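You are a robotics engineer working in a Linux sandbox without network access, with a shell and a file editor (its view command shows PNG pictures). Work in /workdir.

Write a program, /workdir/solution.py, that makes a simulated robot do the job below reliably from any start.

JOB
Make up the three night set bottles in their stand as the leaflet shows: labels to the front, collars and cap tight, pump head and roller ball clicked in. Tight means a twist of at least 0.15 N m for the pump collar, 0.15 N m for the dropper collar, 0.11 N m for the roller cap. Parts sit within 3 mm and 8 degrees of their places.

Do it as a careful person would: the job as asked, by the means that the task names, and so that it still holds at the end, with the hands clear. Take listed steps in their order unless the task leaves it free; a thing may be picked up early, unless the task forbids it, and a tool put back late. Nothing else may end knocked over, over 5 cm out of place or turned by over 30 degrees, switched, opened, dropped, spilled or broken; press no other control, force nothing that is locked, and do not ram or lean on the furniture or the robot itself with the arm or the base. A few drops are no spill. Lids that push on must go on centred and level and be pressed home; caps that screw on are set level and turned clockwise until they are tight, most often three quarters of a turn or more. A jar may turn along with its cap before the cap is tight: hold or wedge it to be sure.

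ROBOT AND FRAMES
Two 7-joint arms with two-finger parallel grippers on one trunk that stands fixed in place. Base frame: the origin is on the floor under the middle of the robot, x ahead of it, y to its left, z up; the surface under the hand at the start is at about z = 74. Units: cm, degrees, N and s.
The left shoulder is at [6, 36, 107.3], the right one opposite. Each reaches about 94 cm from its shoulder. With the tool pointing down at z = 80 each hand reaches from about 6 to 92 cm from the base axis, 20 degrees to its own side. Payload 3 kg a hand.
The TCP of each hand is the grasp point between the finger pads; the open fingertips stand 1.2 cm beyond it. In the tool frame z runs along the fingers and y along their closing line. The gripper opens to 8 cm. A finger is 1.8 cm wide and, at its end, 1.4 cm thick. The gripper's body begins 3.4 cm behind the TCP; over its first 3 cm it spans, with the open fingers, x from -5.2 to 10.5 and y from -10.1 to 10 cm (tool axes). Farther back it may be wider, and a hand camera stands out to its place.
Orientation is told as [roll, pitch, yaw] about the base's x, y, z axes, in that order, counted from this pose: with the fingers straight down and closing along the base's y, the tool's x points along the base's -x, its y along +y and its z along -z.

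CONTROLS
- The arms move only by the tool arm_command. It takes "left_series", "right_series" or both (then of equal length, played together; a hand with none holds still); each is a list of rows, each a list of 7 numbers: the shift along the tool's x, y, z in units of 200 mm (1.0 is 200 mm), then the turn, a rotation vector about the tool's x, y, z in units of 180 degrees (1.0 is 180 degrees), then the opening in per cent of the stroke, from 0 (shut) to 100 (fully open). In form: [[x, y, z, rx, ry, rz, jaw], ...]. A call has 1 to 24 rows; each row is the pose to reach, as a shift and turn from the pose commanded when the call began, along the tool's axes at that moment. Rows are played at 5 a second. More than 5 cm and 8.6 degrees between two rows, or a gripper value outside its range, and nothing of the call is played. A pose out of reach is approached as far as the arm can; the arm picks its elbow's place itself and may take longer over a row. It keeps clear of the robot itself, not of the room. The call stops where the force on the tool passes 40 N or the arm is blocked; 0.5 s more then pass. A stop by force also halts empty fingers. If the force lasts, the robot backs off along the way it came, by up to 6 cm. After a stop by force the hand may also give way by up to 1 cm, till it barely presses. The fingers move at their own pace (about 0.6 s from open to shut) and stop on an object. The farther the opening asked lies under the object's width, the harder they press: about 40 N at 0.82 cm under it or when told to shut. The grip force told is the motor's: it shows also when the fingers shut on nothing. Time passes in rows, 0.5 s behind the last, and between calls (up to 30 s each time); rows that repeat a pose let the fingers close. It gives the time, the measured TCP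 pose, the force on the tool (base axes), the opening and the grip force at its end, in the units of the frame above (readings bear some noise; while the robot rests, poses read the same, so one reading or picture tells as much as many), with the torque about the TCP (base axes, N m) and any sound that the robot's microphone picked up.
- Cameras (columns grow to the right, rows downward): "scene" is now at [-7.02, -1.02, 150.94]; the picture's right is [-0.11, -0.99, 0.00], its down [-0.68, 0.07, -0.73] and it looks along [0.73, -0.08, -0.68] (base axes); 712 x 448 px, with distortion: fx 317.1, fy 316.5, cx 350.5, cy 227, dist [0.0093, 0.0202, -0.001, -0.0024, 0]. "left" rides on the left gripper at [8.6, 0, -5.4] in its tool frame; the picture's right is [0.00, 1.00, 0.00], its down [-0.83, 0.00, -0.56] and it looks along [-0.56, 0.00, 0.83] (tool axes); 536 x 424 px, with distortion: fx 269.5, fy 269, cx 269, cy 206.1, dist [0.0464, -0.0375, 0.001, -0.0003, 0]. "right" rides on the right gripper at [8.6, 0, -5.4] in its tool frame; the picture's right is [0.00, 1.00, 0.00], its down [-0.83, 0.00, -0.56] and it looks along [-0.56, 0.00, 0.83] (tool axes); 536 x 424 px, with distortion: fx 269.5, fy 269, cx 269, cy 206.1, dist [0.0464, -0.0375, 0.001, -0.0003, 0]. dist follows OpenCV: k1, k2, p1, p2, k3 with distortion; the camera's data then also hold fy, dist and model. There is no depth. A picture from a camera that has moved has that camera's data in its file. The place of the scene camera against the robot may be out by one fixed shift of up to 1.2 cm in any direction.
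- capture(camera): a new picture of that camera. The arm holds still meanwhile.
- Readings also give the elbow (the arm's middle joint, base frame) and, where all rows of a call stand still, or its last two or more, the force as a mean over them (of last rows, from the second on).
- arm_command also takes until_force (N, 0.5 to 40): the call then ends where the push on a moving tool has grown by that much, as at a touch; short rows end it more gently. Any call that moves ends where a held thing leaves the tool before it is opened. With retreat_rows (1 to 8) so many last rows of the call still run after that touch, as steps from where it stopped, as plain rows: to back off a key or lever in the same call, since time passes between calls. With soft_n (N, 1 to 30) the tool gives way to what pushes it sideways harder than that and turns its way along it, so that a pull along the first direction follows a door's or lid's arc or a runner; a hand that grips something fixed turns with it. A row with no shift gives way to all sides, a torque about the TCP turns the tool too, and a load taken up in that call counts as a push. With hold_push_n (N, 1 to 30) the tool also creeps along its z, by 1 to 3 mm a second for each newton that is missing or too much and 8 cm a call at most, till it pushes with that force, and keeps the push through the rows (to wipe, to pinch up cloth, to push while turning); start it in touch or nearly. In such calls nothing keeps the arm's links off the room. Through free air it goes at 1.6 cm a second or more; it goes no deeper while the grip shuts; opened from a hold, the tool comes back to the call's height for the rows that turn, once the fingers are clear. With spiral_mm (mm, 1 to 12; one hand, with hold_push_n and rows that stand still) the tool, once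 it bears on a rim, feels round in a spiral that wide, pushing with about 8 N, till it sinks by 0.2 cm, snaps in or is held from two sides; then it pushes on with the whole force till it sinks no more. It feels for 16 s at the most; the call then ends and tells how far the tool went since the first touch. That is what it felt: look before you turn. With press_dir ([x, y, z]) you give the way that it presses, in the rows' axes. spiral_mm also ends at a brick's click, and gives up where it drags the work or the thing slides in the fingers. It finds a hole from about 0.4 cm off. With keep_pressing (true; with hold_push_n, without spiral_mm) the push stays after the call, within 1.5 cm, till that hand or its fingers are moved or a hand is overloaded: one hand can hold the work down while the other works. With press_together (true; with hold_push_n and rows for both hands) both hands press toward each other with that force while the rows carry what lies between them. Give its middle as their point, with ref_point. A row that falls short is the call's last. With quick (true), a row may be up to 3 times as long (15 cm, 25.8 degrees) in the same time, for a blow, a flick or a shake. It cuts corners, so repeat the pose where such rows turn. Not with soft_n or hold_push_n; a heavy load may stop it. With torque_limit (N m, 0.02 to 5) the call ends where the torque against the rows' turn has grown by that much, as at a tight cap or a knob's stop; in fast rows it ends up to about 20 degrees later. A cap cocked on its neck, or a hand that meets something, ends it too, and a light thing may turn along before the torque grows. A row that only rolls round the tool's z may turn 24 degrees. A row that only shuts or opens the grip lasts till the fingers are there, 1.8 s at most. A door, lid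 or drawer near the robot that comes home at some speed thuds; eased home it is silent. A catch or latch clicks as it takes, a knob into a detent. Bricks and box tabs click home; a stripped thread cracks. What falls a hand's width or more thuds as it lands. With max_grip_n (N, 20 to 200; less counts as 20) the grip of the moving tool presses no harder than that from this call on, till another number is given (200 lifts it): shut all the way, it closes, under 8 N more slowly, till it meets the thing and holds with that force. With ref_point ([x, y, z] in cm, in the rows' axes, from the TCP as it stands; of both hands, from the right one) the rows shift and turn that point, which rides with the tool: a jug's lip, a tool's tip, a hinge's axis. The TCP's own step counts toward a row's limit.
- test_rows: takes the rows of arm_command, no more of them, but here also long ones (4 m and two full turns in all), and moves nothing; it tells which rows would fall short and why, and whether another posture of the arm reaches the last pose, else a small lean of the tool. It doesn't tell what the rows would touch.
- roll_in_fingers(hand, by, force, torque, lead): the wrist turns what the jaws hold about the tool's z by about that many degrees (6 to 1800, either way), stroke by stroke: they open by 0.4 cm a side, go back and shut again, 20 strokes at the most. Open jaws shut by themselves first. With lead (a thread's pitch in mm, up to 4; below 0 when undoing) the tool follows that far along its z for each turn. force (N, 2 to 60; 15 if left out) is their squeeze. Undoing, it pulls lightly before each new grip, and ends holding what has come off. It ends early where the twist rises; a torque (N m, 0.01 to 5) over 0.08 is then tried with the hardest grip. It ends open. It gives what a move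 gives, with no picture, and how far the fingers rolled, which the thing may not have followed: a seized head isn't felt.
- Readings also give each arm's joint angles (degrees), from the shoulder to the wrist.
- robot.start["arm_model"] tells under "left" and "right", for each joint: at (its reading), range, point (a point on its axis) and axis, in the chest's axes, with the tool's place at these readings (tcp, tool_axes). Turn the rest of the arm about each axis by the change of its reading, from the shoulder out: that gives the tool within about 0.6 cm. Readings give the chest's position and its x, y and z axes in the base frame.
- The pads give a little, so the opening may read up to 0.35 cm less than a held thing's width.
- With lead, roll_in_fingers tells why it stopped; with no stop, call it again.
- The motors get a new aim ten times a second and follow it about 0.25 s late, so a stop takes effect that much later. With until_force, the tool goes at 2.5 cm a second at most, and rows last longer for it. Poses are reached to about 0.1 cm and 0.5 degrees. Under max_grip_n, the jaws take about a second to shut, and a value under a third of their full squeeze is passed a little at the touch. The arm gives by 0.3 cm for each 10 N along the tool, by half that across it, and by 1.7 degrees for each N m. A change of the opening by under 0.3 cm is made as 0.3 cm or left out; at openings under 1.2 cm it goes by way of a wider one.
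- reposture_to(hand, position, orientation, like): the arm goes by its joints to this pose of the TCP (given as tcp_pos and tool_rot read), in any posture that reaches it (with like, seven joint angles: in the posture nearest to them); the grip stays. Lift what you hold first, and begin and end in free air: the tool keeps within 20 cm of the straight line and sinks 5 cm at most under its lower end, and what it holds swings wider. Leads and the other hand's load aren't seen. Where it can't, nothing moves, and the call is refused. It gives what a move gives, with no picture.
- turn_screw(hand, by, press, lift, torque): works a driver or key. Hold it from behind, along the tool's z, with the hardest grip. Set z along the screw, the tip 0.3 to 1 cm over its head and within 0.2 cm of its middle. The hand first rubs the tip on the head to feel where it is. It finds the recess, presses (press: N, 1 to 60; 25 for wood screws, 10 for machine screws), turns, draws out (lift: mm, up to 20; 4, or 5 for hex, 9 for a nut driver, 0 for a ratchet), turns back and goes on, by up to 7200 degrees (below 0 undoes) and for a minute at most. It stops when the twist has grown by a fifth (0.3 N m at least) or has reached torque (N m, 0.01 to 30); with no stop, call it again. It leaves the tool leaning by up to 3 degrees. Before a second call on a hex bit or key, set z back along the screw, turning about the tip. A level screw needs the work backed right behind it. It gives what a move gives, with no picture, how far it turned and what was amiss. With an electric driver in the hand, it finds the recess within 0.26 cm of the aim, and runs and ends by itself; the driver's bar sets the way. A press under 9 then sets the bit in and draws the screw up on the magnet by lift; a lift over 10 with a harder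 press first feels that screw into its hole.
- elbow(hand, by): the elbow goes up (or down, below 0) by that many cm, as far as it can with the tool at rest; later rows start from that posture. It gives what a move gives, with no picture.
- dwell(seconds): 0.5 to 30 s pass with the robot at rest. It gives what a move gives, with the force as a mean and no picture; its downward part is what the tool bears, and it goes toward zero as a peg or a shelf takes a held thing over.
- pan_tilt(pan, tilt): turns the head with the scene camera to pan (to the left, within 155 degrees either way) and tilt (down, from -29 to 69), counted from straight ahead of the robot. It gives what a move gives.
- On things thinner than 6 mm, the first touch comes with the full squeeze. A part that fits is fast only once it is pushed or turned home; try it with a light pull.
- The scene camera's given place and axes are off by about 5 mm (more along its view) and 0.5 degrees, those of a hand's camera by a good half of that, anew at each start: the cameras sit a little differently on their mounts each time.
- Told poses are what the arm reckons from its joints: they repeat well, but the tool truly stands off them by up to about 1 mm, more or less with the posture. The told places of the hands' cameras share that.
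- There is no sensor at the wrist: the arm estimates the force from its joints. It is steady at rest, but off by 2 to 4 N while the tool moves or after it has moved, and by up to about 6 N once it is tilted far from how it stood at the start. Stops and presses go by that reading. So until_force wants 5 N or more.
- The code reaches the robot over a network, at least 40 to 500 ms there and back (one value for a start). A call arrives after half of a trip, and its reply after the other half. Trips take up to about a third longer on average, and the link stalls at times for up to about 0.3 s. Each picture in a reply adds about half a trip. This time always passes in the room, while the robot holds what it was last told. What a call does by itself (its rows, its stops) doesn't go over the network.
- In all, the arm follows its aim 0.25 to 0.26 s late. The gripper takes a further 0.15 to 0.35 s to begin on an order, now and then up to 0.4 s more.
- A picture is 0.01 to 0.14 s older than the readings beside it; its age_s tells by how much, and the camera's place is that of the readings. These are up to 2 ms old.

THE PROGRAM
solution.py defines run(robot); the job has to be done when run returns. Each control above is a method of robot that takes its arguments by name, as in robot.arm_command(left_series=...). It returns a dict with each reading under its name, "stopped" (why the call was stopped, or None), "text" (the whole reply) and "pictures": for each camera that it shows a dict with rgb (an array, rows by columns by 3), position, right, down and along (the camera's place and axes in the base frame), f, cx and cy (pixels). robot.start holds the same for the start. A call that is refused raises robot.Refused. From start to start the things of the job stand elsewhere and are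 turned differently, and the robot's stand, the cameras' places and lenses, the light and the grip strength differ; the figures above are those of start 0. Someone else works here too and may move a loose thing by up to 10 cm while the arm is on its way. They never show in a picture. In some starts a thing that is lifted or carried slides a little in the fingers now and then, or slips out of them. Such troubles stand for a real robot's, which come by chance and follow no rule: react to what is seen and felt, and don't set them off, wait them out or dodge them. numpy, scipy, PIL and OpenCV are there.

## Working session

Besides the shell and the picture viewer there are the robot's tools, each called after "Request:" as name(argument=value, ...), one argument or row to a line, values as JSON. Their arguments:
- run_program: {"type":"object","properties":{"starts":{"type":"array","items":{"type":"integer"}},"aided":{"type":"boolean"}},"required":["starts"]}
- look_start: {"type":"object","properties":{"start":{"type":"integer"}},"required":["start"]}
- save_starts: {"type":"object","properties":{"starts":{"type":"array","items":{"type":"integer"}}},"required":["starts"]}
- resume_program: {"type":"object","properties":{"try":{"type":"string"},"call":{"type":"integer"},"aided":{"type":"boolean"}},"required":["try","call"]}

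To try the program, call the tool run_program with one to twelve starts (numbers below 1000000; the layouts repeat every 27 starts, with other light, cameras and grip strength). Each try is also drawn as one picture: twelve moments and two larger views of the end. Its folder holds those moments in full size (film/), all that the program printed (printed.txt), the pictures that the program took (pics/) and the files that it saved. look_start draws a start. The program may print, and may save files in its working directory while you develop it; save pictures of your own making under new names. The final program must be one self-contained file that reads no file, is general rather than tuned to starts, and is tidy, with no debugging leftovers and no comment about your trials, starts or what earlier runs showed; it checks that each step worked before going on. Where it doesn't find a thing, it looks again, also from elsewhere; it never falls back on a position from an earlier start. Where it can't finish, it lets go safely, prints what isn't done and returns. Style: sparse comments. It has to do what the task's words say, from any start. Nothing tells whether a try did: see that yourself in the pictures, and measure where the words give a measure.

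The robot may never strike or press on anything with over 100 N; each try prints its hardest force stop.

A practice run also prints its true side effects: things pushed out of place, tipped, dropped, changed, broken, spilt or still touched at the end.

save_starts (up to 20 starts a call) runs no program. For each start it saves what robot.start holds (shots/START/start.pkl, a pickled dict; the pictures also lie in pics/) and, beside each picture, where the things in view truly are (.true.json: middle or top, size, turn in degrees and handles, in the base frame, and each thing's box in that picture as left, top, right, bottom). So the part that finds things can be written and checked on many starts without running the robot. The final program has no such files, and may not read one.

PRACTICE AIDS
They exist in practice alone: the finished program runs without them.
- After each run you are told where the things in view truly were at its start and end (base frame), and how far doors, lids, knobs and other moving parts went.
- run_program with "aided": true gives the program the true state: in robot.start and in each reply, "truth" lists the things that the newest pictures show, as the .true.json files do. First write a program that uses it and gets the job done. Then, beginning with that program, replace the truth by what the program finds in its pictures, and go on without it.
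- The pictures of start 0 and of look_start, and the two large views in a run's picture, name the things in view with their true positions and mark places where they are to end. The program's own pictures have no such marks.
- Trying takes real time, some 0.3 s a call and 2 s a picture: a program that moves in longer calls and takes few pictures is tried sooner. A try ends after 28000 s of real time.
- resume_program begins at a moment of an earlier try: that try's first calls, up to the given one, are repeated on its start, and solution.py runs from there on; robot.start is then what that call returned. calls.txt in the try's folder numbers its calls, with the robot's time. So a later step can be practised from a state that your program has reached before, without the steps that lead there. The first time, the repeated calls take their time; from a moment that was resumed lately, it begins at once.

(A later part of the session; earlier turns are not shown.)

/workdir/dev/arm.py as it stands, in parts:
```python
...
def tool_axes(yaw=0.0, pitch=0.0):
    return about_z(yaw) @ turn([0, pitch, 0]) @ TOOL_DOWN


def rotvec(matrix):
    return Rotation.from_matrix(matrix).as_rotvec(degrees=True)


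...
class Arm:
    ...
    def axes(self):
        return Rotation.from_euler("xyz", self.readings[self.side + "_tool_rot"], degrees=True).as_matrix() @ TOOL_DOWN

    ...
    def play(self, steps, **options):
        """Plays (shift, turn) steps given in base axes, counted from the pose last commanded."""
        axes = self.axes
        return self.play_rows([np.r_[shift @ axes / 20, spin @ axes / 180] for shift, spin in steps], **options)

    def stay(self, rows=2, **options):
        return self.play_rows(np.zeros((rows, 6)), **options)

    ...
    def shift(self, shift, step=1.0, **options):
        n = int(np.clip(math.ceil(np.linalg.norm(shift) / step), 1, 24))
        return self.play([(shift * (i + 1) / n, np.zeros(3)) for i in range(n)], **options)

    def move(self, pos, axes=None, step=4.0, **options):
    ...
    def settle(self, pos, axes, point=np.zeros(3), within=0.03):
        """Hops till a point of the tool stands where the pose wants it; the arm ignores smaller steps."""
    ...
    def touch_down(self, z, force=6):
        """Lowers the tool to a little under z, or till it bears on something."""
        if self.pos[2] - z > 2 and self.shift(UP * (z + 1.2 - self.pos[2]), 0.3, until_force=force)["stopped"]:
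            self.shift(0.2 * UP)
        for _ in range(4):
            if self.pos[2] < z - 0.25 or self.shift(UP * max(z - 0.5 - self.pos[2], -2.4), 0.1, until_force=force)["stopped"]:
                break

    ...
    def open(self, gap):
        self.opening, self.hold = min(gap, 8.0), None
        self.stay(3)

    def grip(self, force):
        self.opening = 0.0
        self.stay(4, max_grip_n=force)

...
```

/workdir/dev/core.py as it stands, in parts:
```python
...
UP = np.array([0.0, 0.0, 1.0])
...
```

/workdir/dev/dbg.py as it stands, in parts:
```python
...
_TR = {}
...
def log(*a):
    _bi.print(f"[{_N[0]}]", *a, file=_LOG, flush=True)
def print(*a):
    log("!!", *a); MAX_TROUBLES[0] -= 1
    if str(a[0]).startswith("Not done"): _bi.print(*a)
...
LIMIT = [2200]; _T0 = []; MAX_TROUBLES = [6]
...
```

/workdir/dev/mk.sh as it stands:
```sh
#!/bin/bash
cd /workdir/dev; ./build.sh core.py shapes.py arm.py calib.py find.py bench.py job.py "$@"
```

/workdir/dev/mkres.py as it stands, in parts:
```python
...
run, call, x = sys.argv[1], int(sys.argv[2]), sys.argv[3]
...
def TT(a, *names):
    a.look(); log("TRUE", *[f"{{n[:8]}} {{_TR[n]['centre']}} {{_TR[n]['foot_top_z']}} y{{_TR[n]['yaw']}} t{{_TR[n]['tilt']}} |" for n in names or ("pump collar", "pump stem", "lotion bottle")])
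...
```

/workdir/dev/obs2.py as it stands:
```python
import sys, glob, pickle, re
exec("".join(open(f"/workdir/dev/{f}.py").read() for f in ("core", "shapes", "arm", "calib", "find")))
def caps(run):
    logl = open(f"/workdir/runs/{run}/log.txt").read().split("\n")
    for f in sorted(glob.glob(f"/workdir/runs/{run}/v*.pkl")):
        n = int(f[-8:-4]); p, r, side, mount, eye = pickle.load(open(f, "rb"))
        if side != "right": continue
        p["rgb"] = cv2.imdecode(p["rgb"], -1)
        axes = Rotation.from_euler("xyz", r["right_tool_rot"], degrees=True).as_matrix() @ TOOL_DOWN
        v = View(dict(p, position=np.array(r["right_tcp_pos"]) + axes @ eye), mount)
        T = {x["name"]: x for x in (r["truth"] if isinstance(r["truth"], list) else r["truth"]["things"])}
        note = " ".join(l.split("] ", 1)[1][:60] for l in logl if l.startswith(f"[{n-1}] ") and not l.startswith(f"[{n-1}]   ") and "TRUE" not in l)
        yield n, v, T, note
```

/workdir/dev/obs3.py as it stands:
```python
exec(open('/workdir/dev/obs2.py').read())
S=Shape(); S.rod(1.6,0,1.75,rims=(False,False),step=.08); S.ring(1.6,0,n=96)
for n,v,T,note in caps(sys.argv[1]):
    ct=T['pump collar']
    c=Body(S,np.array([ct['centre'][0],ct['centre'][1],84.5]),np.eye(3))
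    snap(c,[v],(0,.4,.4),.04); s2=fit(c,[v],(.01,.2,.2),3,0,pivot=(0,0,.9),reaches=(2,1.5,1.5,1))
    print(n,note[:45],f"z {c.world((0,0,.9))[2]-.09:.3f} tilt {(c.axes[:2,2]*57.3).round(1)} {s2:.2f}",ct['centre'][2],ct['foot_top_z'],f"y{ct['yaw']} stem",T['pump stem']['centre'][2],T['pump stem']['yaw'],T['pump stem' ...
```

```bash
cd /workdir/dev; python3 obs3.py 065_start3 | cut -c1-170; grep -a "DOWN\|ABOVE" ../runs/065_start3/log.txt | cut -c1-230
```

```text
9  z 85.370 tilt [ 0.2 -0.8] 0.92 85.4 [84.4, 86.3] y-103.0 stem 83.1 -77.0 1
11 TURNED z 85.383 tilt [ 0.2 -1.8] 0.93 85.4 [84.5, 86.3] y-110.0 stem 83.1 -83.0 1
18 T0 [-4.   1.2 35.6] z 85.299 tilt [-1.1 -0.9] 0.89 85.3 [84.4, 86.2] y-61.0 stem 83.0 -81.0 1
20 HOLD 1 [-4.2  1.4 35.1] 87.46 z 85.293 tilt [-0.6 -1. ] 0.92 85.3 [84.4, 86.2] y-61.0 stem 83.0 -81.0 1
22 HOLD 2 [-3.5  1.3 35.5] 87.46 z 85.277 tilt [-0.4 -1.3] 0.89 85.3 [84.4, 86.2] y-61.0 stem 83.0 -81.0 0
24 HOLD 4 [-3.3  0.9 35.2] 87.45 z 85.291 tilt [-1.  -1.1] 0.91 85.3 [84.4, 86.2] y-61.0 stem 83.0 -81.0 0
26 HOLD 8 [-3.4  0.8 34.9] 87.45 z 85.292 tilt [-1. -1.] 0.92 85.3 [84.4, 86.2] y-61.0 stem 83.0 -81.0 0
28 HOLD 15 [-3.4  0.9 34.9] 87.45 z 85.289 tilt [-0.9 -1.1] 0.92 85.3 [84.4, 86.2] y-61.0 stem 83.0 -81.0 0
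30 HOLD 30 [-3.5  1.3 34. ] 87.45 z 85.285 tilt [-0.7 -1.2] 0.91 85.3 [84.4, 86.2] y-61.0 stem 83.0 -80.0 0
32 HOLD 30 [-3.7  1.4 35.5] 87.48 z 85.319 tilt [-0.8 -0.9] 0.92 85.3 [84.4, 86.2] y-61.0 stem 83.1 -78.0 1
34 HOLD 30 [-3.2  1.1 35.6] 87.47 z 85.302 tilt [-0.4 -0.4] 0.87 85.3 [84.4, 86.2] y-61.0 stem 83.1 -78.0 1
40 U0 [-1.4  1.5  3.9] z 85.373 tilt [ 0.2 -0.3] 0.95 85.4 [84.5, 86.3] y-61.0 stem 83.1 -78.0 0
42 UNLOAD 1 [-1.6  1.4  3.3] 87.56 z 85.401 tilt [ 0.1 -1.1] 0.84 85.4 [84.5, 86.3] y-61.0 stem 83.1 -78.0 0
44 UNLOAD 2 [-1.4  1.1  3.3] 87.56 z 85.400 tilt [ 0.1 -1.1] 0.88 85.4 [84.5, 86.3] y-61.0 stem 83.1 -78.0 0
46 UNLOAD 4 [-1.5  1.1  3.6] 87.56 z 85.401 tilt [ 0.1 -1.1] 0.90 85.4 [84.5, 86.3] y-61.0 stem 83.1 -78.0 0
48 UNLOAD 8 [-1.3  1.   3.4] 87.56 z 85.403 tilt [ 0.1 -1. ] 0.89 85.4 [84.5, 86.3] y-61.0 stem 83.1 -78.0 0
82 ABOVE [73.32 10.7  86.85] z 85.679 tilt [-0.6 -0.7] 0.62 86.2 [85.3, 87.1] y-61.0 stem 79.8 -77.0 0
84 DOWN stopped in row 22 (left hand): the force z 85.212 tilt [-0.9 -0.2] 0.77 85.2 [84.3, 86.1] y-61.0 stem 79.8 -77.0 0
86 REST z 85.213 tilt [-0.8  0.1] 0.78 85.2 [84.3, 86.1] y-61.0 stem 79.8 -77.0 0
92 ABOVE [73.28 10.67 86.8 ] z 85.618 tilt [-0.5  1.5] 0.42 86.1 [85.2, 87.1] y-110.0 stem 79.8 -77.0 0
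94 DOWN stopped in row 13 (left hand): the force z 85.590 tilt [-0.4 -0.2] 0.64 85.6 [84.7, 86.5] y-110.0 stem 79.8 -77.0 0
96 REST z 85.595 tilt [-0.4 -0.3] 0.82 85.6 [84.7, 86.5] y-110.0 stem 79.8 -77.0 0
102 ABOVE [73.4  10.66 86.82] z 85.619 tilt [-0.4  1.6] 0.38 86.2 [85.3, 87.1] y-110.0 stem 79.8 -77.0 0
104 DOWN stopped in row 9 (left hand): the force  z 85.718 tilt [-0.8 -0.3] 0.84 85.7 [84.8, 86.6] y-110.0 stem 79.8 -77.0 0
106 REST z 85.723 tilt [-0.7  0. ] 0.72 85.7 [84.8, 86.6] y-110.0 stem 79.8 -77.0 0
112 ABOVE [73.21 10.66 86.77] z 85.695 tilt [-0.8 -1.1] 0.63 86.1 [85.2, 87.0] y-110.0 stem 79.8 -77.0 0
114 DOWN stopped in row 19 (left hand): the force z 85.242 tilt [-0.3  0. ] 0.77 85.2 [84.3, 86.2] y-110.0 stem 79.8 -77.0 0
116 REST z 85.249 tilt [-0.6 -0.1] 0.77 85.2 [84.3, 86.2] y-110.0 stem 79.8 -77.0 0
122 ABOVE [73.3  10.76 86.81] z 85.701 tilt [-0.7 -1.3] 0.67 86.2 [85.2, 87.1] y-141.0 stem 79.8 -77.0 0
124 DOWN stopped in row 15 (left hand): the force z 85.598 tilt [-0.4 -0.7] 0.50 85.7 [84.8, 86.6] y-141.0 stem 79.8 -77.0 0
126 REST z 85.717 tilt [-0.8 -0. ] 0.71 85.7 [84.8, 86.6] y-141.0 stem 79.8 -77.0 0
132 ABOVE [73.31 10.59 86.8 ] z 85.619 tilt [-0.4  1.9] 0.39 86.2 [85.2, 87.1] y-141.0 stem 79.8 -77.0 0
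134 DOWN stopped in row 15 (left hand): the force z 85.571 tilt [-0.4 -0.2] 0.57 85.7 [84.7, 86.6] y-141.0 stem 79.8 -77.0 0
136 REST z 85.577 tilt [-0.4 -0.4] 0.58 85.7 [84.7, 86.6] y-141.0 stem 79.8 -77.0 0
[81] ABOVE [73.32 10.7  86.85]
[83] DOWN stopped in row 22 (left hand): the force on the tool changed by as much as was asked; the commanded pose now lies on the row's line, as far along as the tool got [73.29 10.66 85.89] [-0.7  0.   3.4]
[91] ABOVE [73.28 10.67 86.8 ]
[93] DOWN stopped in row 13 (left hand): the force on the tool changed by as much as was asked; the commanded pose now lies on the row's line, as far along as the tool got [73.27 10.67 86.24] [ 1.  -0.5  2.5]
[101] ABOVE [73.4  10.66 86.82]
[103] DOWN stopped in row 9 (left hand): the force on the tool changed by as much as was asked; the commanded pose now lies on the row's line, as far along as the tool got [73.39 10.68 86.34] [-2.5  0.8  4.1]
[111] ABOVE [73.21 10.66 86.77]
[113] DOWN stopped in row 19 (left hand): the force on the tool changed by as much as was asked; the commanded pose now lies on the row's line, as far along as the tool got [73.22 10.66 85.86] [ 0.4 -0.6  3.7]
[121] ABOVE [73.3  10.76 86.81]
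[123] DOWN stopped in row 15 (left hand): the force on the tool changed by as much as was asked; the commanded pose now lies on the row's line, as far along as the tool got [73.37 10.69 86.34] [-1.6  0.6  1.8]
[131] ABOVE [73.31 10.59 86.8 ]
[133] DOWN stopped in row 15 (left hand): the force on the tool changed by as much as was asked; the commanded pose now lies on the row's line, as far along as the tool got [73.35 10.61 86.3 ] [-2.  -1.   1.9]
```

```bash
cd /workdir; sed -n '/^\[83\] DOWN/,/^\[93\]/p;/^\[113\] DOWN/,/^\[123\]/p' runs/065_start3/log.txt | cut -c1-250; sed -n '/^\[10\]/,/^\[19\]/p' runs/065_start3/log.txt | cut -c1-250
```

```text
[83] DOWN stopped in row 22 (left hand): the force on the tool changed by as much as was asked; the commanded pose now lies on the row's line, as far along as the tool got [73.29 10.66 85.89] [-0.7  0.   3.4]
[84]   capture right
[84] TRUE pump col [73.3, 10.6, 85.2] [84.3, 86.1] y-61.0 t0 | pump ste [76.5, 41.0, 79.8] [74.6, 85.0] y-77.0 t0 | lotion b [73.3, 10.6, 79.8] [74.8, 84.8] y-5.0 t0 |
[85]   586s l dwel0 {'seconds': 2} p[73.3  10.66 85.89] r[0.0, -0.1, 29.8] F[-0.9, 0.2, 2.9] Tz-0.05 g3.13/31.8
[85] REST
[86]   capture right
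[86] TRUE pump col [73.3, 10.6, 85.2] [84.3, 86.1] y-61.0 t0 | pump ste [76.5, 41.0, 79.8] [74.6, 85.0] y-77.0 t0 | lotion b [73.3, 10.6, 79.8] [74.8, 84.8] y-5.0 t0 |
[87]   588s l arm_8  p[73.28 10.63 85.89] r[0.2, 0.1, 89.2] F[-3.3, -1.8, 0.3] Tz-0.63 g3.1/31.5
[88]   590s l arm_5  p[73.36 10.68 87.21] r[-0.1, 0.1, 90.1] F[-0.6, -0.7, -0.2] Tz0.02 g3.1/31.8
[89]   592s l arm_8  p[73.31 10.66 87.2 ] r[-0.3, -0.1, 30.1] F[-1.2, -2.4, 2.0] Tz0.06 g3.1/32.0
[90]   592s l arm_1  p[73.33 10.67 87.09] r[0.4, 0.2, 29.7] F[-1.2, -1.0, 0.9] Tz0.1 g3.1/32.2
[91]   593s l arm_2  p[73.28 10.67 86.8 ] r[-0.1, 0.1, 30.1] F[-0.6, 0.3, 0.6] Tz0.07 g3.1/31.8
[91] ABOVE [73.28 10.67 86.8 ]
[92]   capture right
[92] TRUE pump col [73.2, 10.6, 86.1] [85.2, 87.1] y-110.0 t0 | pump ste [76.5, 41.0, 79.8] [74.6, 85.0] y-77.0 t0 | lotion b [73.1, 10.6, 79.8] [74.8, 84.8] y0.0 t0 |
[93]   597s l arm_24 {'until_force': 6} p[73.27 10.67 86.24] r[-0.1, 0.1, 30.1] F[1.0, -0.5, 2.5] Tz0.02 g3.1/32.6 stopped in row 13 (left hand): the force on the tool changed by as much as was asked; the commanded pose now lies on the row's line, as
[113] DOWN stopped in row 19 (left hand): the force on the tool changed by as much as was asked; the commanded pose now lies on the row's line, as far along as the tool got [73.22 10.66 85.86] [ 0.4 -0.6  3.7]
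[114]   capture right
[114] TRUE pump col [73.1, 10.6, 85.2] [84.3, 86.2] y-110.0 t1 | pump ste [76.5, 41.0, 79.8] [74.6, 85.0] y-77.0 t0 | lotion b [73.1, 10.6, 79.8] [74.8, 84.8] y0.0 t1 |
[115]   627s l dwel0 {'seconds': 2} p[73.22 10.66 85.86] r[-0.1, 0.0, 30.0] F[0.4, -0.5, 3.4] Tz-0.05 g3.08/32.0
[115] REST
[116]   capture right
[116] TRUE pump col [73.1, 10.6, 85.2] [84.3, 86.2] y-110.0 t1 | pump ste [76.5, 41.0, 79.8] [74.6, 85.0] y-77.0 t0 | lotion b [73.1, 10.6, 79.8] [74.8, 84.8] y0.0 t1 |
[117]   629s l arm_8  p[73.2  10.67 85.87] r[-0.1, 0.1, 89.6] F[-1.7, -3.1, 0.6] Tz-0.44 g3.1/32.4
[118]   631s l arm_5  p[73.2  10.71 87.15] r[-0.1, 0.0, 89.9] F[-0.8, -1.5, 2.5] Tz-0.2 g3.1/32.2
[119]   633s l arm_8  p[73.21 10.7  87.18] r[-0.1, -0.2, 30.0] F[-0.8, -0.8, -0.3] Tz0.1 g3.1/31.6
[120]   634s l arm_1  p[73.28 10.72 87.09] r[0.1, 0.2, 30.1] F[-0.7, -2.0, 2.2] Tz-0.03 g3.1/31.9
[121]   635s l arm_2  p[73.3  10.76 86.81] r[0.1, 0.2, 30.1] F[-0.2, -2.1, 1.8] Tz0.19 g3.1/32.0
[121] ABOVE [73.3  10.76 86.81]
[122]   capture right
[122] TRUE pump col [73.1, 10.6, 86.2] [85.2, 87.1] y-141.0 t1 | pump ste [76.5, 41.0, 79.8] [74.6, 85.0] y-77.0 t0 | lotion b [73.1, 10.2, 79.8] [74.8, 84.8] y28.0 t0 |
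[123]   638s l arm_24 {'until_force': 6} p[73.37 10.69 86.34] r[0.1, 0.2, 30.1] F[-1.6, 0.6, 1.8] Tz-0.18 g3.1/31.5 stopped in row 15 (left hand): the force on the tool changed by as much as was asked; the commanded pose now lies on the row's line, a
[10]   365s l arm_3  p[73.29 10.7  87.68] r[0.2, -0.2, 23.6] F[0.0, -0.2, 0.5] Tz0.04 g1.05/32.1
[10] TURNED
[11]   capture right
[11] TRUE pump col [73.3, 10.7, 85.4] [84.5, 86.3] y-110.0 t1 | pump ste [73.3, 10.8, 83.1] [77.9, 88.4] y-83.0 t1 | lotion b [73.3, 10.7, 79.8] [74.8, 84.8] y-5.0 t0 |
[12]   367s l arm_3  p[73.47 10.82 87.65] r[-0.5, -0.2, 23.6] F[-2.1, 1.1, 10.7] Tz0.19 g1.05/32.1
[13]   368s l arm_3  p[73.5  10.69 87.59] r[-0.1, -0.5, 23.7] F[-1.7, 1.3, 20.2] Tz0.14 g1.11/32.2
[14]   369s l arm_3  p[73.48 10.71 87.55] r[-0.3, -0.3, 23.2] F[-0.8, 0.4, 26.3] Tz0.16 g1.11/32.4
[15]   370s l arm_3  p[73.28 10.73 87.46] r[0.0, 0.2, 23.7] F[1.1, -0.3, 22.6] Tz0.09 g1.08/32.0
[16]   371s l arm_3  p[73.27 10.73 87.45] r[0.0, 0.2, 23.7] F[0.4, -0.4, 24.4] Tz0.09 g1.08/32.3
[17]   372s l arm_3  p[73.36 10.71 87.46] r[0.1, -0.1, 23.7] F[-4.0, 1.2, 35.6] Tz-0.1 g1.08/31.8
[17] T0 [-4.   1.2 35.6]
[18]   capture right
[18] TRUE pump col [73.3, 10.7, 85.3] [84.4, 86.2] y-61.0 t0 | pump ste [73.3, 10.7, 83.0] [77.8, 88.2] y-81.0 t1 | lotion b [73.3, 10.6, 79.8] [74.8, 84.8] y-5.0 t0 |
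[19]   374s l dwel0 {'seconds': 1} p[73.38 10.71 87.46] r[0.1, -0.1, 23.7] F[-4.2, 1.4, 35.1] Tz-0.08 g1.08/32.2
```

```bash
cd /workdir/dev; cat > x7.py <<'EOF'
def experiment(job):
    LIMIT[0] = 1100
    a, b = job.arms
    C = np.array([73.30, 10.67, 85.4])
    a.opening = 2.4; a.move(C + UP * 12, tool_axes(0))
    H = tool_axes(0, -70)
    b.opening = 8
    cam = C + (-20.5, 0, -.6); tcp = cam - H @ b.eye_in_tool
    b.call("reposture_to", hand="right", position=list(tcp + (-6, -3, 6)), orientation=[0, -70, 0])
    b.play([((tcp - b.pos) * k / 12, rotvec(H @ b.axes.T) * k / 12) for k in range(1, 13)], until_force=10)
    A = tool_axes(-95); P = np.r_[C[:2], 87.75]
    a.move(C + UP * 7, A); TT(b)
    rng = np.random.default_rng(1)
    for k in range(200):
        h = (2, 3.5, 5, 6.5)[k % 4]; dy = (0, 0, -.06, .06)[k // 4 % 4]
        a.opening = 2.4
        a.move(P + UP * .3, A, 2); a.settle(P, A, within=.04); a.grip(20); gap = a.gap; at = a.pos
        top = at + (0, dy, h)
        a.move(top, A, 2); a.settle(top, A, within=.03); e = a.pos - top
        a.opening = 1.8; a.stay(1)
        log("DROP", k, h, dy, "g", gap, e[:2]); TT(b)
        c = _TR["pump collar"]
        if c["centre"][2] < 85.31:
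            a.call("dwell", seconds=3); log("WAIT"); TT(b)
            if _TR["pump collar"]["centre"][2] < 85.29:
                log("CAUGHT", k, h, dy)
                Q = np.r_[C[:2], 86.0]; a.opening = 4.8; a.move(Q + UP * 4, A, 2); a.move(Q + UP * .3, A, 1); a.settle(Q, A); a.grip(20); a.shift(.5 * UP, .25)
                for j in range(20):
                    a.play([(UP * .0, UP * 3)] * 2); log("UNDO", a.yaw, a.twist); TT(b)
                    if _TR["lotion bottle"]["centre"][2] < 79.9: break
                a.shift(-.3 * UP, .15); a.open(4.8); a.shift(UP * 4, 2); log("UNDONE"); TT(b)
        elif c["centre"][2] > 85.55 or c["tilt"] > 8:
            log("COCKED")
            Q = np.r_[C[:2], 86.2]; a.opening = 4.8; a.move(Q + UP * 4, A, 2); a.move(Q + UP * .3, A, 1); a.settle(Q, A); a.grip(20); a.touch_down(85.7); a.open(4.8); a.shift(UP * 4, 2); TT(b)
        if _TR["lotion bottle"]["tilt"] > 5: break
EOF
python3 mkres.py 052_start3 213 x7.py
```

```text
['lotion bottle', 'serum bottle', 'eye gel bottle', 'pump stem'] pump collar
```

Request:
resume_program(
  try="052_start3",
  call=213,
  aided=true,
)

```text
start 3: the program ran to its end; ended at 1447 s after 979 calls; force stops 0; side effects: none; picture: runs/066_start3/film.png
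truly, at the start (base frame, cm): bottle stand middle [72.9, 4.2, 75.4], turned -94.0 degrees; lotion bottle middle [76.0, 34.5, 79.4], turned -76.0 degrees; serum bottle middle [77.2, -14.7, 78.4], turned -104.0 degrees; eye gel bottle middle [76.0, 24.0, 78.0], turned -102.0 degrees; pump stem middle [76.5, 41.0, 79.8], turned -90.0 degrees; dropper pipette middle [79.5, -31.5, 79.2], turned -84.0 degrees; pump collar middle [69.0, 37.0, 75.3], turned -90.0 degrees; pump head middle [69.2, 27.8, 75.3], turned -20.0 degrees; dropper collar middle [70.6, -18.9, 75.3], turned -84.0 degrees; roller ball middle [72.6, -32.3, 75.7], turned -84.0 degrees; roller cap middle [75.2, -24.5, 76.0], turned -84.0 degrees; left serum tray middle [73.0, 31.5, 78.2], turned -90.0 degrees; right serum tray middle [75.0, -22.5, 77.3], turned -84.0 degrees
truly, at the end (base frame, cm): bottle stand middle [72.7, 4.3, 75.4], turned -95.0 degrees; lotion bottle middle [73.3, 10.7, 79.8], turned -5.0 degrees; serum bottle middle [72.7, 4.3, 78.8], turned -96.0 degrees; eye gel bottle middle [72.2, -1.6, 78.4], turned -94.0 degrees; pump stem middle [73.3, 10.8, 82.9], turned 38.0 degrees; dropper pipette middle [79.5, -31.5, 79.2], turned -84.0 degrees; pump collar middle [73.3, 10.7, 85.2], turned -22.0 degrees; pump head middle [69.2, 27.8, 75.3], turned -20.0 degrees; dropper collar middle [70.6, -18.9, 75.3], turned -84.0 degrees; roller cap middle [75.2, -24.5, 76.0], turned -84.0 degrees; left serum tray middle [73.0, 31.5, 78.2], turned -90.0 degrees; night set leaflet middle [105.0, 15.0, 87.3], turned -88.0 degrees; right serum tray middle [75.0, -22.5, 77.3], turned -84.0 degrees
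ABORTED
```

```bash
cd /workdir/dev; python3 obs3.py 066_start3 | cut -c1-150 > /tmp/o66.txt; wc -l /tmp/o66.txt; grep -ac CAUGHT ../runs/066_start3/log.txt; grep -ac DROP ../runs/066_start3/log.txt; head -70 /tmp/o66.txt
```

```text
138 /tmp/o66.txt
21
75
5  z 85.481 tilt [0.  0.2] 0.68 85.4 [84.3, 86.6] y-100.0 stem 83.1 -74.0 4
14 DROP 0 2 0 g 1.11 [ 0.   -0.02] z 85.400 tilt [ 0.3 -1. ] 0.99 85.4 [84.5, 86.3] y-92.0 stem 83.1 -71.0 1
20 DROP 1 3.5 0 g 1.08 [ 0.02 -0.01] z 85.225 tilt [-0.5 -0.1] 0.99 85.2 [84.3, 86.1] y-93.0 stem 83.0 -72.0 1
22 WAIT z 85.231 tilt [-1.3 -0.2] 0.93 85.2 [84.3, 86.1] y-93.0 stem 83.0 -72.0 1
30 UNDO -92.0 -0.03 z 85.725 tilt [-0.6 -0.4] 0.97 85.7 [84.8, 86.7] y-90.0 stem 83.1 -73.0 0
34 UNDONE z 85.359 tilt [-0.5 -0.2] 0.80 85.4 [84.4, 86.4] y-83.0 stem 83.1 -41.0 2
41 DROP 2 5 0 g 1.11 [ 0.02 -0.02] z 85.382 tilt [ 0.4 -1.7] 0.96 85.4 [84.4, 86.3] y-79.0 stem 83.1 -39.0 2
54 DROP 3 6.5 0 g 1.08 [-0.03  0.03] z 85.221 tilt [-0.4 -0.2] 1.00 85.2 [84.3, 86.1] y-78.0 stem 83.0 -35.0 1
56 WAIT z 85.228 tilt [-0.8 -0.2] 0.92 85.2 [84.3, 86.1] y-78.0 stem 83.0 -35.0 1
66 UNDO -91.7 -0.05 z 85.656 tilt [-0.  -0.8] 0.83 85.8 [84.9, 86.7] y-76.0 stem 83.1 -33.0 1
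70 UNDONE z 85.384 tilt [ 0.3 -2.3] 0.96 85.4 [84.4, 86.3] y-75.0 stem 83.1 -33.0 2
81 DROP 4 2 0 g 1.11 [-0.01 -0.01] z 85.227 tilt [-0.8 -0.1] 0.96 85.2 [84.3, 86.1] y-75.0 stem 83.0 -33.0 1
83 WAIT z 85.225 tilt [-0.7 -0.1] 0.96 85.2 [84.3, 86.1] y-75.0 stem 83.0 -33.0 1
90 UNDO -92.19965093450404 0.12 z 85.673 tilt [-0.5 -0.6] 0.82 85.8 [84.9, 86.8] y-72.0 stem 83.1 -33.0 1
94 UNDONE z 85.402 tilt [-1.  -1.9] 0.97 85.4 [84.4, 86.3] y-72.0 stem 83.1 -34.0 1
101 DROP 5 3.5 0 g 1.08 [0.02 0.02] z 85.231 tilt [-1.  -0.2] 0.99 85.2 [84.3, 86.1] y-72.0 stem 82.9 -33.0 1
103 WAIT z 85.231 tilt [-1.1 -0.2] 0.97 85.2 [84.3, 86.1] y-72.0 stem 82.9 -33.0 1
111 UNDO -92.19965093290905 -0.1 z 85.711 tilt [-0.6  0.3] 0.97 85.7 [84.8, 86.6] y-69.0 stem 83.1 -33.0 0
115 UNDONE z 85.403 tilt [-1.3 -1.1] 0.99 85.4 [84.5, 86.3] y-69.0 stem 83.1 -33.0 0
122 DROP 6 5 0 g 1.08 [-0.01  0.01] z 85.388 tilt [ 0.3 -1.7] 0.90 85.4 [84.4, 86.3] y-69.0 stem 83.1 -33.0 2
130 DROP 7 6.5 0 g 1.11 [0.02 0.  ] z 85.393 tilt [ 0.3 -1.4] 0.99 85.4 [84.5, 86.3] y-53.0 stem 83.1 -15.0 1
139 DROP 8 2 -0.06 g 1.08 [-0.03 -0.01] z 85.495 tilt [-0.   0.6] 0.91 85.4 [84.4, 86.5] y-47.0 stem 83.1 -10.0 3
148 DROP 9 3.5 -0.06 g 1.08 [-0.01  0.  ] z 85.485 tilt [-0.   0.8] 0.69 85.4 [84.4, 86.5] y-34.0 stem 83.1 18.0 4
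156 DROP 10 5 -0.06 g 1.08 [0.03 0.02] z 85.377 tilt [ 0.3 -1.5] 0.85 85.4 [84.5, 86.3] y-35.0 stem 83.1 18.0 0
163 DROP 11 6.5 -0.06 g 1.08 [ 0.02 -0.01] z 85.370 tilt [ 0.4 -1.8] 0.82 85.4 [84.5, 86.3] y-37.0 stem 83.1 17.0 0
173 DROP 12 2 0.06 g 1.08 [ 0.03 -0.02] z 85.215 tilt [-0.6  0.2] 1.00 85.2 [84.3, 86.1] y-37.0 stem 83.0 17.0 1
175 WAIT z 85.217 tilt [-0.5  0.1] 0.97 85.2 [84.3, 86.1] y-37.0 stem 83.0 17.0 1
182 UNDO -91.9 -0.09 z 85.717 tilt [-0.6 -1. ] 0.98 85.7 [84.8, 86.6] y-34.0 stem 83.1 16.0 0
186 UNDONE z 85.381 tilt [ 0.2 -2. ] 1.00 85.4 [84.4, 86.4] y-34.0 stem 83.1 16.0 1
192 DROP 13 3.5 0.06 g 1.08 [ 0.01 -0.  ] z 85.521 tilt [-0.2  3. ] 0.85 85.4 [84.4, 86.5] y-49.0 stem 83.1 19.0 3
207 DROP 14 5 0.06 g 1.11 [ 0.01 -0.  ] z 85.363 tilt [ 0.3 -2. ] 0.95 85.4 [84.4, 86.4] y-60.0 stem 83.1 15.0 2
214 DROP 15 6.5 0.06 g 1.08 [0.02 0.01] z 85.373 tilt [ 0.3 -2.5] 0.94 85.4 [84.4, 86.4] y-57.0 stem 83.1 15.0 2
227 DROP 16 2 0 g 1.08 [-0.03  0.  ] z 85.210 tilt [-0.5  0.2] 0.99 85.2 [84.3, 86.1] y-57.0 stem 83.0 14.0 1
229 WAIT z 85.218 tilt [-0.8  0.2] 0.99 85.2 [84.3, 86.1] y-57.0 stem 83.0 14.0 1
240 UNDO -91.90069814268857 -0.18 z 85.741 tilt [-0.7 -0. ] 0.93 85.7 [84.8, 86.6] y-55.0 stem 83.1 14.0 1
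244 UNDONE z 85.393 tilt [ 0.2 -1.8] 0.98 85.4 [84.4, 86.3] y-53.0 stem 83.1 13.0 1
251 DROP 17 3.5 0 g 1.08 [ 0.   -0.01] z 85.363 tilt [ 0.3 -1.8] 0.97 85.4 [84.4, 86.4] y-44.0 stem 83.1 19.0 2
258 DROP 18 5 0 g 1.05 [-0.01 -0.01] z 85.379 tilt [ 0.2 -1.7] 0.98 85.4 [84.5, 86.3] y-42.0 stem 83.1 16.0 1
267 DROP 19 6.5 0 g 1.08 [-0.01  0.02] z 85.217 tilt [-0.9  0.1] 0.97 85.2 [84.3, 86.1] y-41.0 stem 83.0 16.0 1
269 WAIT z 85.215 tilt [-0.9  0.2] 0.95 85.2 [84.3, 86.1] y-41.0 stem 83.0 16.0 1
279 UNDO -91.79982546698619 -0.05 z 85.685 tilt [-0.7  0.2] 1.00 85.7 [84.8, 86.6] y-38.0 stem 83.1 15.0 1
283 UNDONE z 85.364 tilt [ 0.3 -1. ] 0.97 85.4 [84.5, 86.3] y-38.0 stem 83.1 15.0 1
294 DROP 20 2 0 g 1.11 [ 0.   -0.02] z 85.376 tilt [ 0.3 -1.7] 0.95 85.4 [84.5, 86.3] y-40.0 stem 83.1 14.0 1
300 DROP 21 3.5 0 g 1.11 [ 0.   -0.03] z 85.384 tilt [ 0.2 -2.5] 1.00 85.4 [84.4, 86.4] y-41.0 stem 83.1 14.0 2
309 DROP 22 5 0 g 1.08 [0.02 0.01] z 85.358 tilt [ 0.3 -1.8] 0.99 85.4 [84.4, 86.4] y-41.0 stem 83.1 13.0 2
316 DROP 23 6.5 0 g 1.08 [0.01 0.02] z 85.186 tilt [0.4 0.1] 0.98 85.2 [84.3, 86.1] y-41.0 stem 82.9 9.0 1
318 WAIT z 85.205 tilt [-0.5  0.2] 0.96 85.2 [84.3, 86.1] y-41.0 stem 82.9 9.0 1
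325 UNDO -92.4001745330138 0.01 z 85.736 tilt [-0.7 -0.2] 0.94 85.7 [84.8, 86.6] y-38.0 stem 83.1 12.0 1
329 UNDONE z 85.375 tilt [ 0.2 -0.4] 0.94 85.4 [84.5, 86.3] y-38.0 stem 83.1 12.0 1
344 DROP 24 2 -0.06 g 1.08 [0.01 0.03] z 85.371 tilt [ 0.3 -1. ] 1.00 85.4 [84.5, 86.3] y-41.0 stem 83.1 12.0 1
351 DROP 25 3.5 -0.06 g 1.11 [ 0.   -0.01] z 85.376 tilt [ 0.2 -2.4] 0.93 85.4 [84.4, 86.4] y-35.0 stem 83.1 17.0 2
360 DROP 26 5 -0.06 g 1.08 [-0.03  0.01] z 85.364 tilt [ 0.3 -2. ] 0.96 85.4 [84.4, 86.4] y-32.0 stem 83.1 19.0 2
368 DROP 27 6.5 -0.06 g 1.08 [0.03 0.  ] z 85.379 tilt [ 0.3 -2.4] 0.95 85.4 [84.4, 86.4] y-35.0 stem 83.1 18.0 2
376 DROP 28 2 0.06 g 1.08 [0.02 0.  ] z 85.368 tilt [ 1.6 -0.1] 0.83 85.4 [84.5, 86.3] y-37.0 stem 83.1 15.0 0
386 DROP 29 3.5 0.06 g 1.08 [ 0.   -0.03] z 85.372 tilt [ 0.2 -1.6] 1.00 85.4 [84.4, 86.3] y-37.0 stem 83.1 15.0 1
399 DROP 30 5 0.06 g 1.08 [-0.02 -0.01] z 85.349 tilt [ 0.3 -1.7] 0.87 85.4 [84.5, 86.3] y-37.0 stem 83.1 16.0 1
407 DROP 31 6.5 0.06 g 1.08 [0. 0.] z 85.380 tilt [ 0.3 -2.4] 0.98 85.4 [84.4, 86.4] y-37.0 stem 83.1 15.0 2
417 DROP 32 2 0 g 1.08 [0.02 0.01] z 85.347 tilt [-0.7 -0.4] 0.91 85.4 [84.4, 86.4] y-37.0 stem 83.1 14.0 2
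423 DROP 33 3.5 0 g 1.08 [-0.01 -0.02] z 85.388 tilt [ 0.2 -0.1] 0.99 85.4 [84.5, 86.3] y-38.0 stem 83.1 13.0 1
430 DROP 34 5 0 g 1.11 [ 0.   -0.02] z 85.379 tilt [ 0.3 -2.1] 0.98 85.4 [84.4, 86.4] y-37.0 stem 83.1 14.0 2
444 DROP 35 6.5 0 g 1.08 [0.03 0.02] z 85.207 tilt [-0.6 -0. ] 0.98 85.2 [84.3, 86.1] y-38.0 stem 83.0 12.0 1
446 WAIT z 85.207 tilt [-0.5  0.2] 0.98 85.2 [84.3, 86.1] y-38.0 stem 83.0 12.0 1
455 UNDO -92.2 -0.14 z 85.653 tilt [-0.5 -0.5] 0.97 85.7 [84.7, 86.6] y-35.0 stem 83.1 12.0 1
459 UNDONE z 85.378 tilt [ 0.2 -0.2] 0.99 85.4 [84.5, 86.3] y-35.0 stem 83.1 12.0 1
465 DROP 36 2 0 g 1.08 [0.   0.03] z 85.365 tilt [ 0.3 -2.1] 0.97 85.4 [84.4, 86.4] y-34.0 stem 83.1 13.0 2
478 DROP 37 3.5 0 g 1.11 [-0.04  0.  ] z 85.188 tilt [0.4 0.2] 0.95 85.2 [84.3, 86.1] y-34.0 stem 82.9 13.0 1
480 WAIT z 85.188 tilt [0.3 0.2] 0.94 85.2 [84.3, 86.1] y-34.0 stem 82.9 13.0 1
487 UNDO -92.30052360329474 -0.06 z 85.705 tilt [-0.7 -0.9] 0.98 85.7 [84.8, 86.6] y-31.0 stem 83.1 13.0 1
491 UNDONE z 85.359 tilt [ 0.3 -2. ] 0.99 85.4 [84.4, 86.4] y-29.0 stem 83.1 9.0 2
504 DROP 38 5 0 g 1.11 [-0.01  0.01] z 85.349 tilt [ 0.4 -1.5] 0.97 85.4 [84.5, 86.3] y-35.0 stem 83.1 8.0 1
```

```bash
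cd /workdir; python3 - <<'EOF'
import re,collections
L=open('/workdir/runs/066_start3/log.txt',errors='ignore').read()
D={int(m[0]):(float(m[1]),float(m[2])) for m in re.findall(r"DROP (\d+) ([\d.]+) ([-\d.]+)",L)}
C={int(k) for k in re.findall(r"CAUGHT (\d+)",L)}
for i in (0,1):
    t=collections.defaultdict(lambda:[0,0])
    for k,v in D.items(): t[v[i]][0]+=k in C; t[v[i]][1]+=1
    print(dict(t))
t=collections.defaultdict(lambda:[0,0])
for k,v in D.items(): t[v][0]+=k in C; t[v][1]+=1
print(sorted(t.items()))
print(L.count("COCKED"), set(re.findall(r"heard[^\n]{0,40}",L)))
EOF
grep -a "UNDO " runs/066_start3/log.txt | wc -l; sed -n 70,140p /tmp/o66.txt | grep -v "UNDO\|WAIT" | cut -c1-130
```

```text
{2.0: [4, 19], 3.5: [7, 19], 5.0: [4, 19], 6.5: [6, 18]}
{0.0: [14, 40], -0.06: [4, 19], 0.06: [3, 16]}
[((2.0, -0.06), [1, 5]), ((2.0, 0.0), [2, 10]), ((2.0, 0.06), [1, 4]), ((3.5, -0.06), [1, 5]), ((3.5, 0.0), [5, 10]), ((3.5, 0.06), [1, 4]), ((5.0, -0.06), [1, 5]), ((5.0, 0.0), [3, 10]), ((5.0, 0.06), [0, 4]), ((6.5, -0.06), [1, 4]), ((6.5, 0.0), [4, 10]), ((6.5, 0.06), [1, 4])]
1 set()
20
504 DROP 38 5 0 g 1.11 [-0.01  0.01] z 85.349 tilt [ 0.4 -1.5] 0.97 85.4 [84.5, 86.3] y-35.0 stem 83.1 8.0 1
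517 DROP 39 6.5 0 g 1.08 [ 0.   -0.04] z 85.365 tilt [-0.4  0.9] 0.77 85.9 [84.6, 87.2] y-64.0 stem 83.2 -7.0 2
529  z 85.375 tilt [ 0.2 -0.5] 0.92 85.4 [84.4, 86.3] y-66.0 stem 83.1 -8.0 2
540 DROP 40 2 -0.06 g 1.11 [0.01 0.  ] z 85.364 tilt [ 0.4 -1.7] 0.89 85.4 [84.4, 86.3] y-66.0 stem 83.1 -8.0 1
550 DROP 41 3.5 -0.06 g 1.08 [-0.02 -0.02] z 85.359 tilt [ 0.3 -1.9] 1.00 85.4 [84.4, 86.3] y-49.0 stem 83.1 10.0 2
559 DROP 42 5 -0.06 g 1.11 [ 0.01 -0.01] z 85.376 tilt [ 0.3 -1.2] 0.94 85.4 [84.5, 86.3] y-26.0 stem 83.1 28.0 1
566 DROP 43 6.5 -0.06 g 1.11 [0.01 0.01] z 85.188 tilt [0.3 0.2] 0.98 85.2 [84.3, 86.1] y-26.0 stem 82.9 28.0 1
589 DROP 44 2 0.06 g 1.08 [-0.01 -0.04] z 85.383 tilt [ 0.2 -2.4] 0.99 85.4 [84.4, 86.4] y-21.0 stem 83.1 37.0 2
600 DROP 45 3.5 0.06 g 1.08 [0.04 0.01] z 85.211 tilt [-0.7  0.2] 0.96 85.2 [84.3, 86.1] y-21.0 stem 83.0 37.0 1
621 DROP 46 5 0.06 g 1.08 [-0.01  0.01] z 85.378 tilt [ 0.3 -2.6] 0.90 85.4 [84.4, 86.4] y-18.0 stem 83.1 35.0 2
636 DROP 47 6.5 0.06 g 1.08 [-0.03  0.01] z 85.208 tilt [-0.5  0.3] 0.97 85.2 [84.3, 86.1] y-19.0 stem 83.0 35.0 1
660 DROP 48 2 0 g 1.05 [ 0.   -0.02] z 85.382 tilt [ 0.2 -0.1] 0.88 85.4 [84.5, 86.3] y-16.0 stem 83.1 36.0 1
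669 DROP 49 3.5 0 g 1.08 [-0.02 -0.01] z 85.369 tilt [ 0.3 -2.2] 0.97 85.4 [84.4, 86.4] y-13.0 stem 83.1 32.0 2
675 DROP 50 5 0 g 1.08 [ 0.01 -0.01] z 85.210 tilt [-0.7  0.2] 0.96 85.2 [84.3, 86.1] y-12.0 stem 83.0 35.0 1
696 DROP 51 6.5 0 g 1.11 [-0.02  0.  ] z 85.409 tilt [0.1 2.1] 0.92 85.4 [84.4, 86.4] y8.0 stem 83.1 42.0 2
702 DROP 52 2 0 g 1.08 [-0.02  0.02] z 85.497 tilt [-0.2  1.7] 0.86 85.4 [84.3, 86.5] y19.0 stem 83.1 41.0 2
716 DROP 53 3.5 0 g 1.11 [0.02 0.  ] z 85.510 tilt [-0.2  2. ] 0.88 85.4 [84.3, 86.5] y11.0 stem 83.1 41.0 3
722 DROP 54 5 0 g 1.08 [-0.01  0.02] z 85.189 tilt [ 0.4 -0.1] 0.92 85.2 [84.3, 86.1] y11.0 stem 83.0 38.0 1
743 DROP 55 6.5 0 g 1.08 [-0.02  0.01] z 85.373 tilt [ 0.2 -2.4] 0.88 85.4 [84.4, 86.4] y14.0 stem 83.1 41.0 2
752 DROP 56 2 -0.06 g 1.08 [-0.03  0.02] z 85.382 tilt [ 0.2 -2. ] 0.98 85.4 [84.4, 86.3] y15.0 stem 83.1 41.0 1
760 DROP 57 3.5 -0.06 g 1.08 [-0.01  0.  ] z 85.188 tilt [0.4 0.1] 0.99 85.2 [84.3, 86.1] y15.0 stem 82.9 42.0 1
784 DROP 58 5 -0.06 g 1.11 [-0.01  0.01] z 85.378 tilt [ 0.3 -2.3] 1.00 85.4 [84.4, 86.3] y19.0 stem 83.1 42.0 2
795 DROP 59 6.5 -0.06 g 1.11 [0.02 0.01] z 85.275 tilt [-0.4  0.2] 0.76 85.4 [84.3, 86.5] y31.0 stem 83.1 48.0 4
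803 DROP 60 2 0.06 g 1.11 [-0.02 -0.02] z 85.380 tilt [ 0.2 -0.7] 0.91 85.4 [84.5, 86.3] y33.0 stem 83.1 55.0 1
815 DROP 61 3.5 0.06 g 1.11 [0.03 0.02] z 85.377 tilt [ 0.3 -2.5] 0.89 85.4 [84.4, 86.4] y45.0 stem 83.1 64.0 2
822 DROP 62 5 0.06 g 1.08 [0.02 0.01] z 85.379 tilt [ 0.3 -2.2] 0.97 85.4 [84.4, 86.4] y47.0 stem 83.1 65.0 2
834 DROP 63 6.5 0.06 g 1.08 [0.02 0.  ] z 85.361 tilt [ 0.3 -1.9] 0.99 85.4 [84.4, 86.4] y44.0 stem 83.1 62.0 2
840 DROP 64 2 0 g 1.11 [0.02 0.02] z 85.364 tilt [ 0.3 -1.8] 0.99 85.4 [84.4, 86.4] y42.0 stem 83.1 62.0 2
848 DROP 65 3.5 0 g 1.11 [-0.03  0.  ] z 85.188 tilt [0.4 0.1] 0.94 85.2 [84.3, 86.1] y42.0 stem 82.9 61.0 1
870 DROP 66 5 0 g 1.08 [ 0.02 -0.01] z 85.361 tilt [ 0.3 -1.8] 0.95 85.4 [84.4, 86.4] y45.0 stem 83.1 60.0 2
877 DROP 67 6.5 0 g 1.08 [-0.02  0.01] z 85.364 tilt [ 0.3 -1.9] 1.00 85.4 [84.4, 86.4] y9.0 stem 83.1 38.0 2
888 DROP 68 2 0 g 1.11 [0.   0.03] z 85.350 tilt [ 0.3 -1.6] 0.97 85.4 [84.4, 86.3] y9.0 stem 83.1 37.0 1
899 DROP 69 3.5 0 g 1.11 [-0.02 -0.02] z 85.212 tilt [-0.7  0.2] 0.96 85.2 [84.3, 86.1] y9.0 stem 83.0 37.0 1
919 DROP 70 5 0 g 1.08 [ 0.   -0.02] z 85.186 tilt [0.4 0.2] 1.00 85.2 [84.3, 86.1] y10.0 stem 82.9 36.0 1
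939 DROP 71 6.5 0 g 1.08 [ 0.   -0.01] z 85.359 tilt [ 0.3 -1.7] 0.95 85.4 [84.5, 86.3] y-15.0 stem 83.1 35.0 1
947 DROP 72 2 -0.06 g 1.08 [0.01 0.02] z 85.188 tilt [0.3 0.1] 0.98 85.2 [84.3, 86.1] y-15.0 stem 83.0 36.0 1
967 DROP 73 3.5 -0.06 g 1.11 [0.01 0.01] z 85.337 tilt [-0.4 -0.1] 0.65 85.4 [84.4, 86.5] y-25.0 stem 83.1 32.0 4
976 DROP 74 5 -0.06 g 1.11 [-0.02  0.  ] z 85.198 tilt [-0.   0.3] 0.97 85.2 [84.3, 86.1] y-22.0 stem 82.9 38.0 1
```

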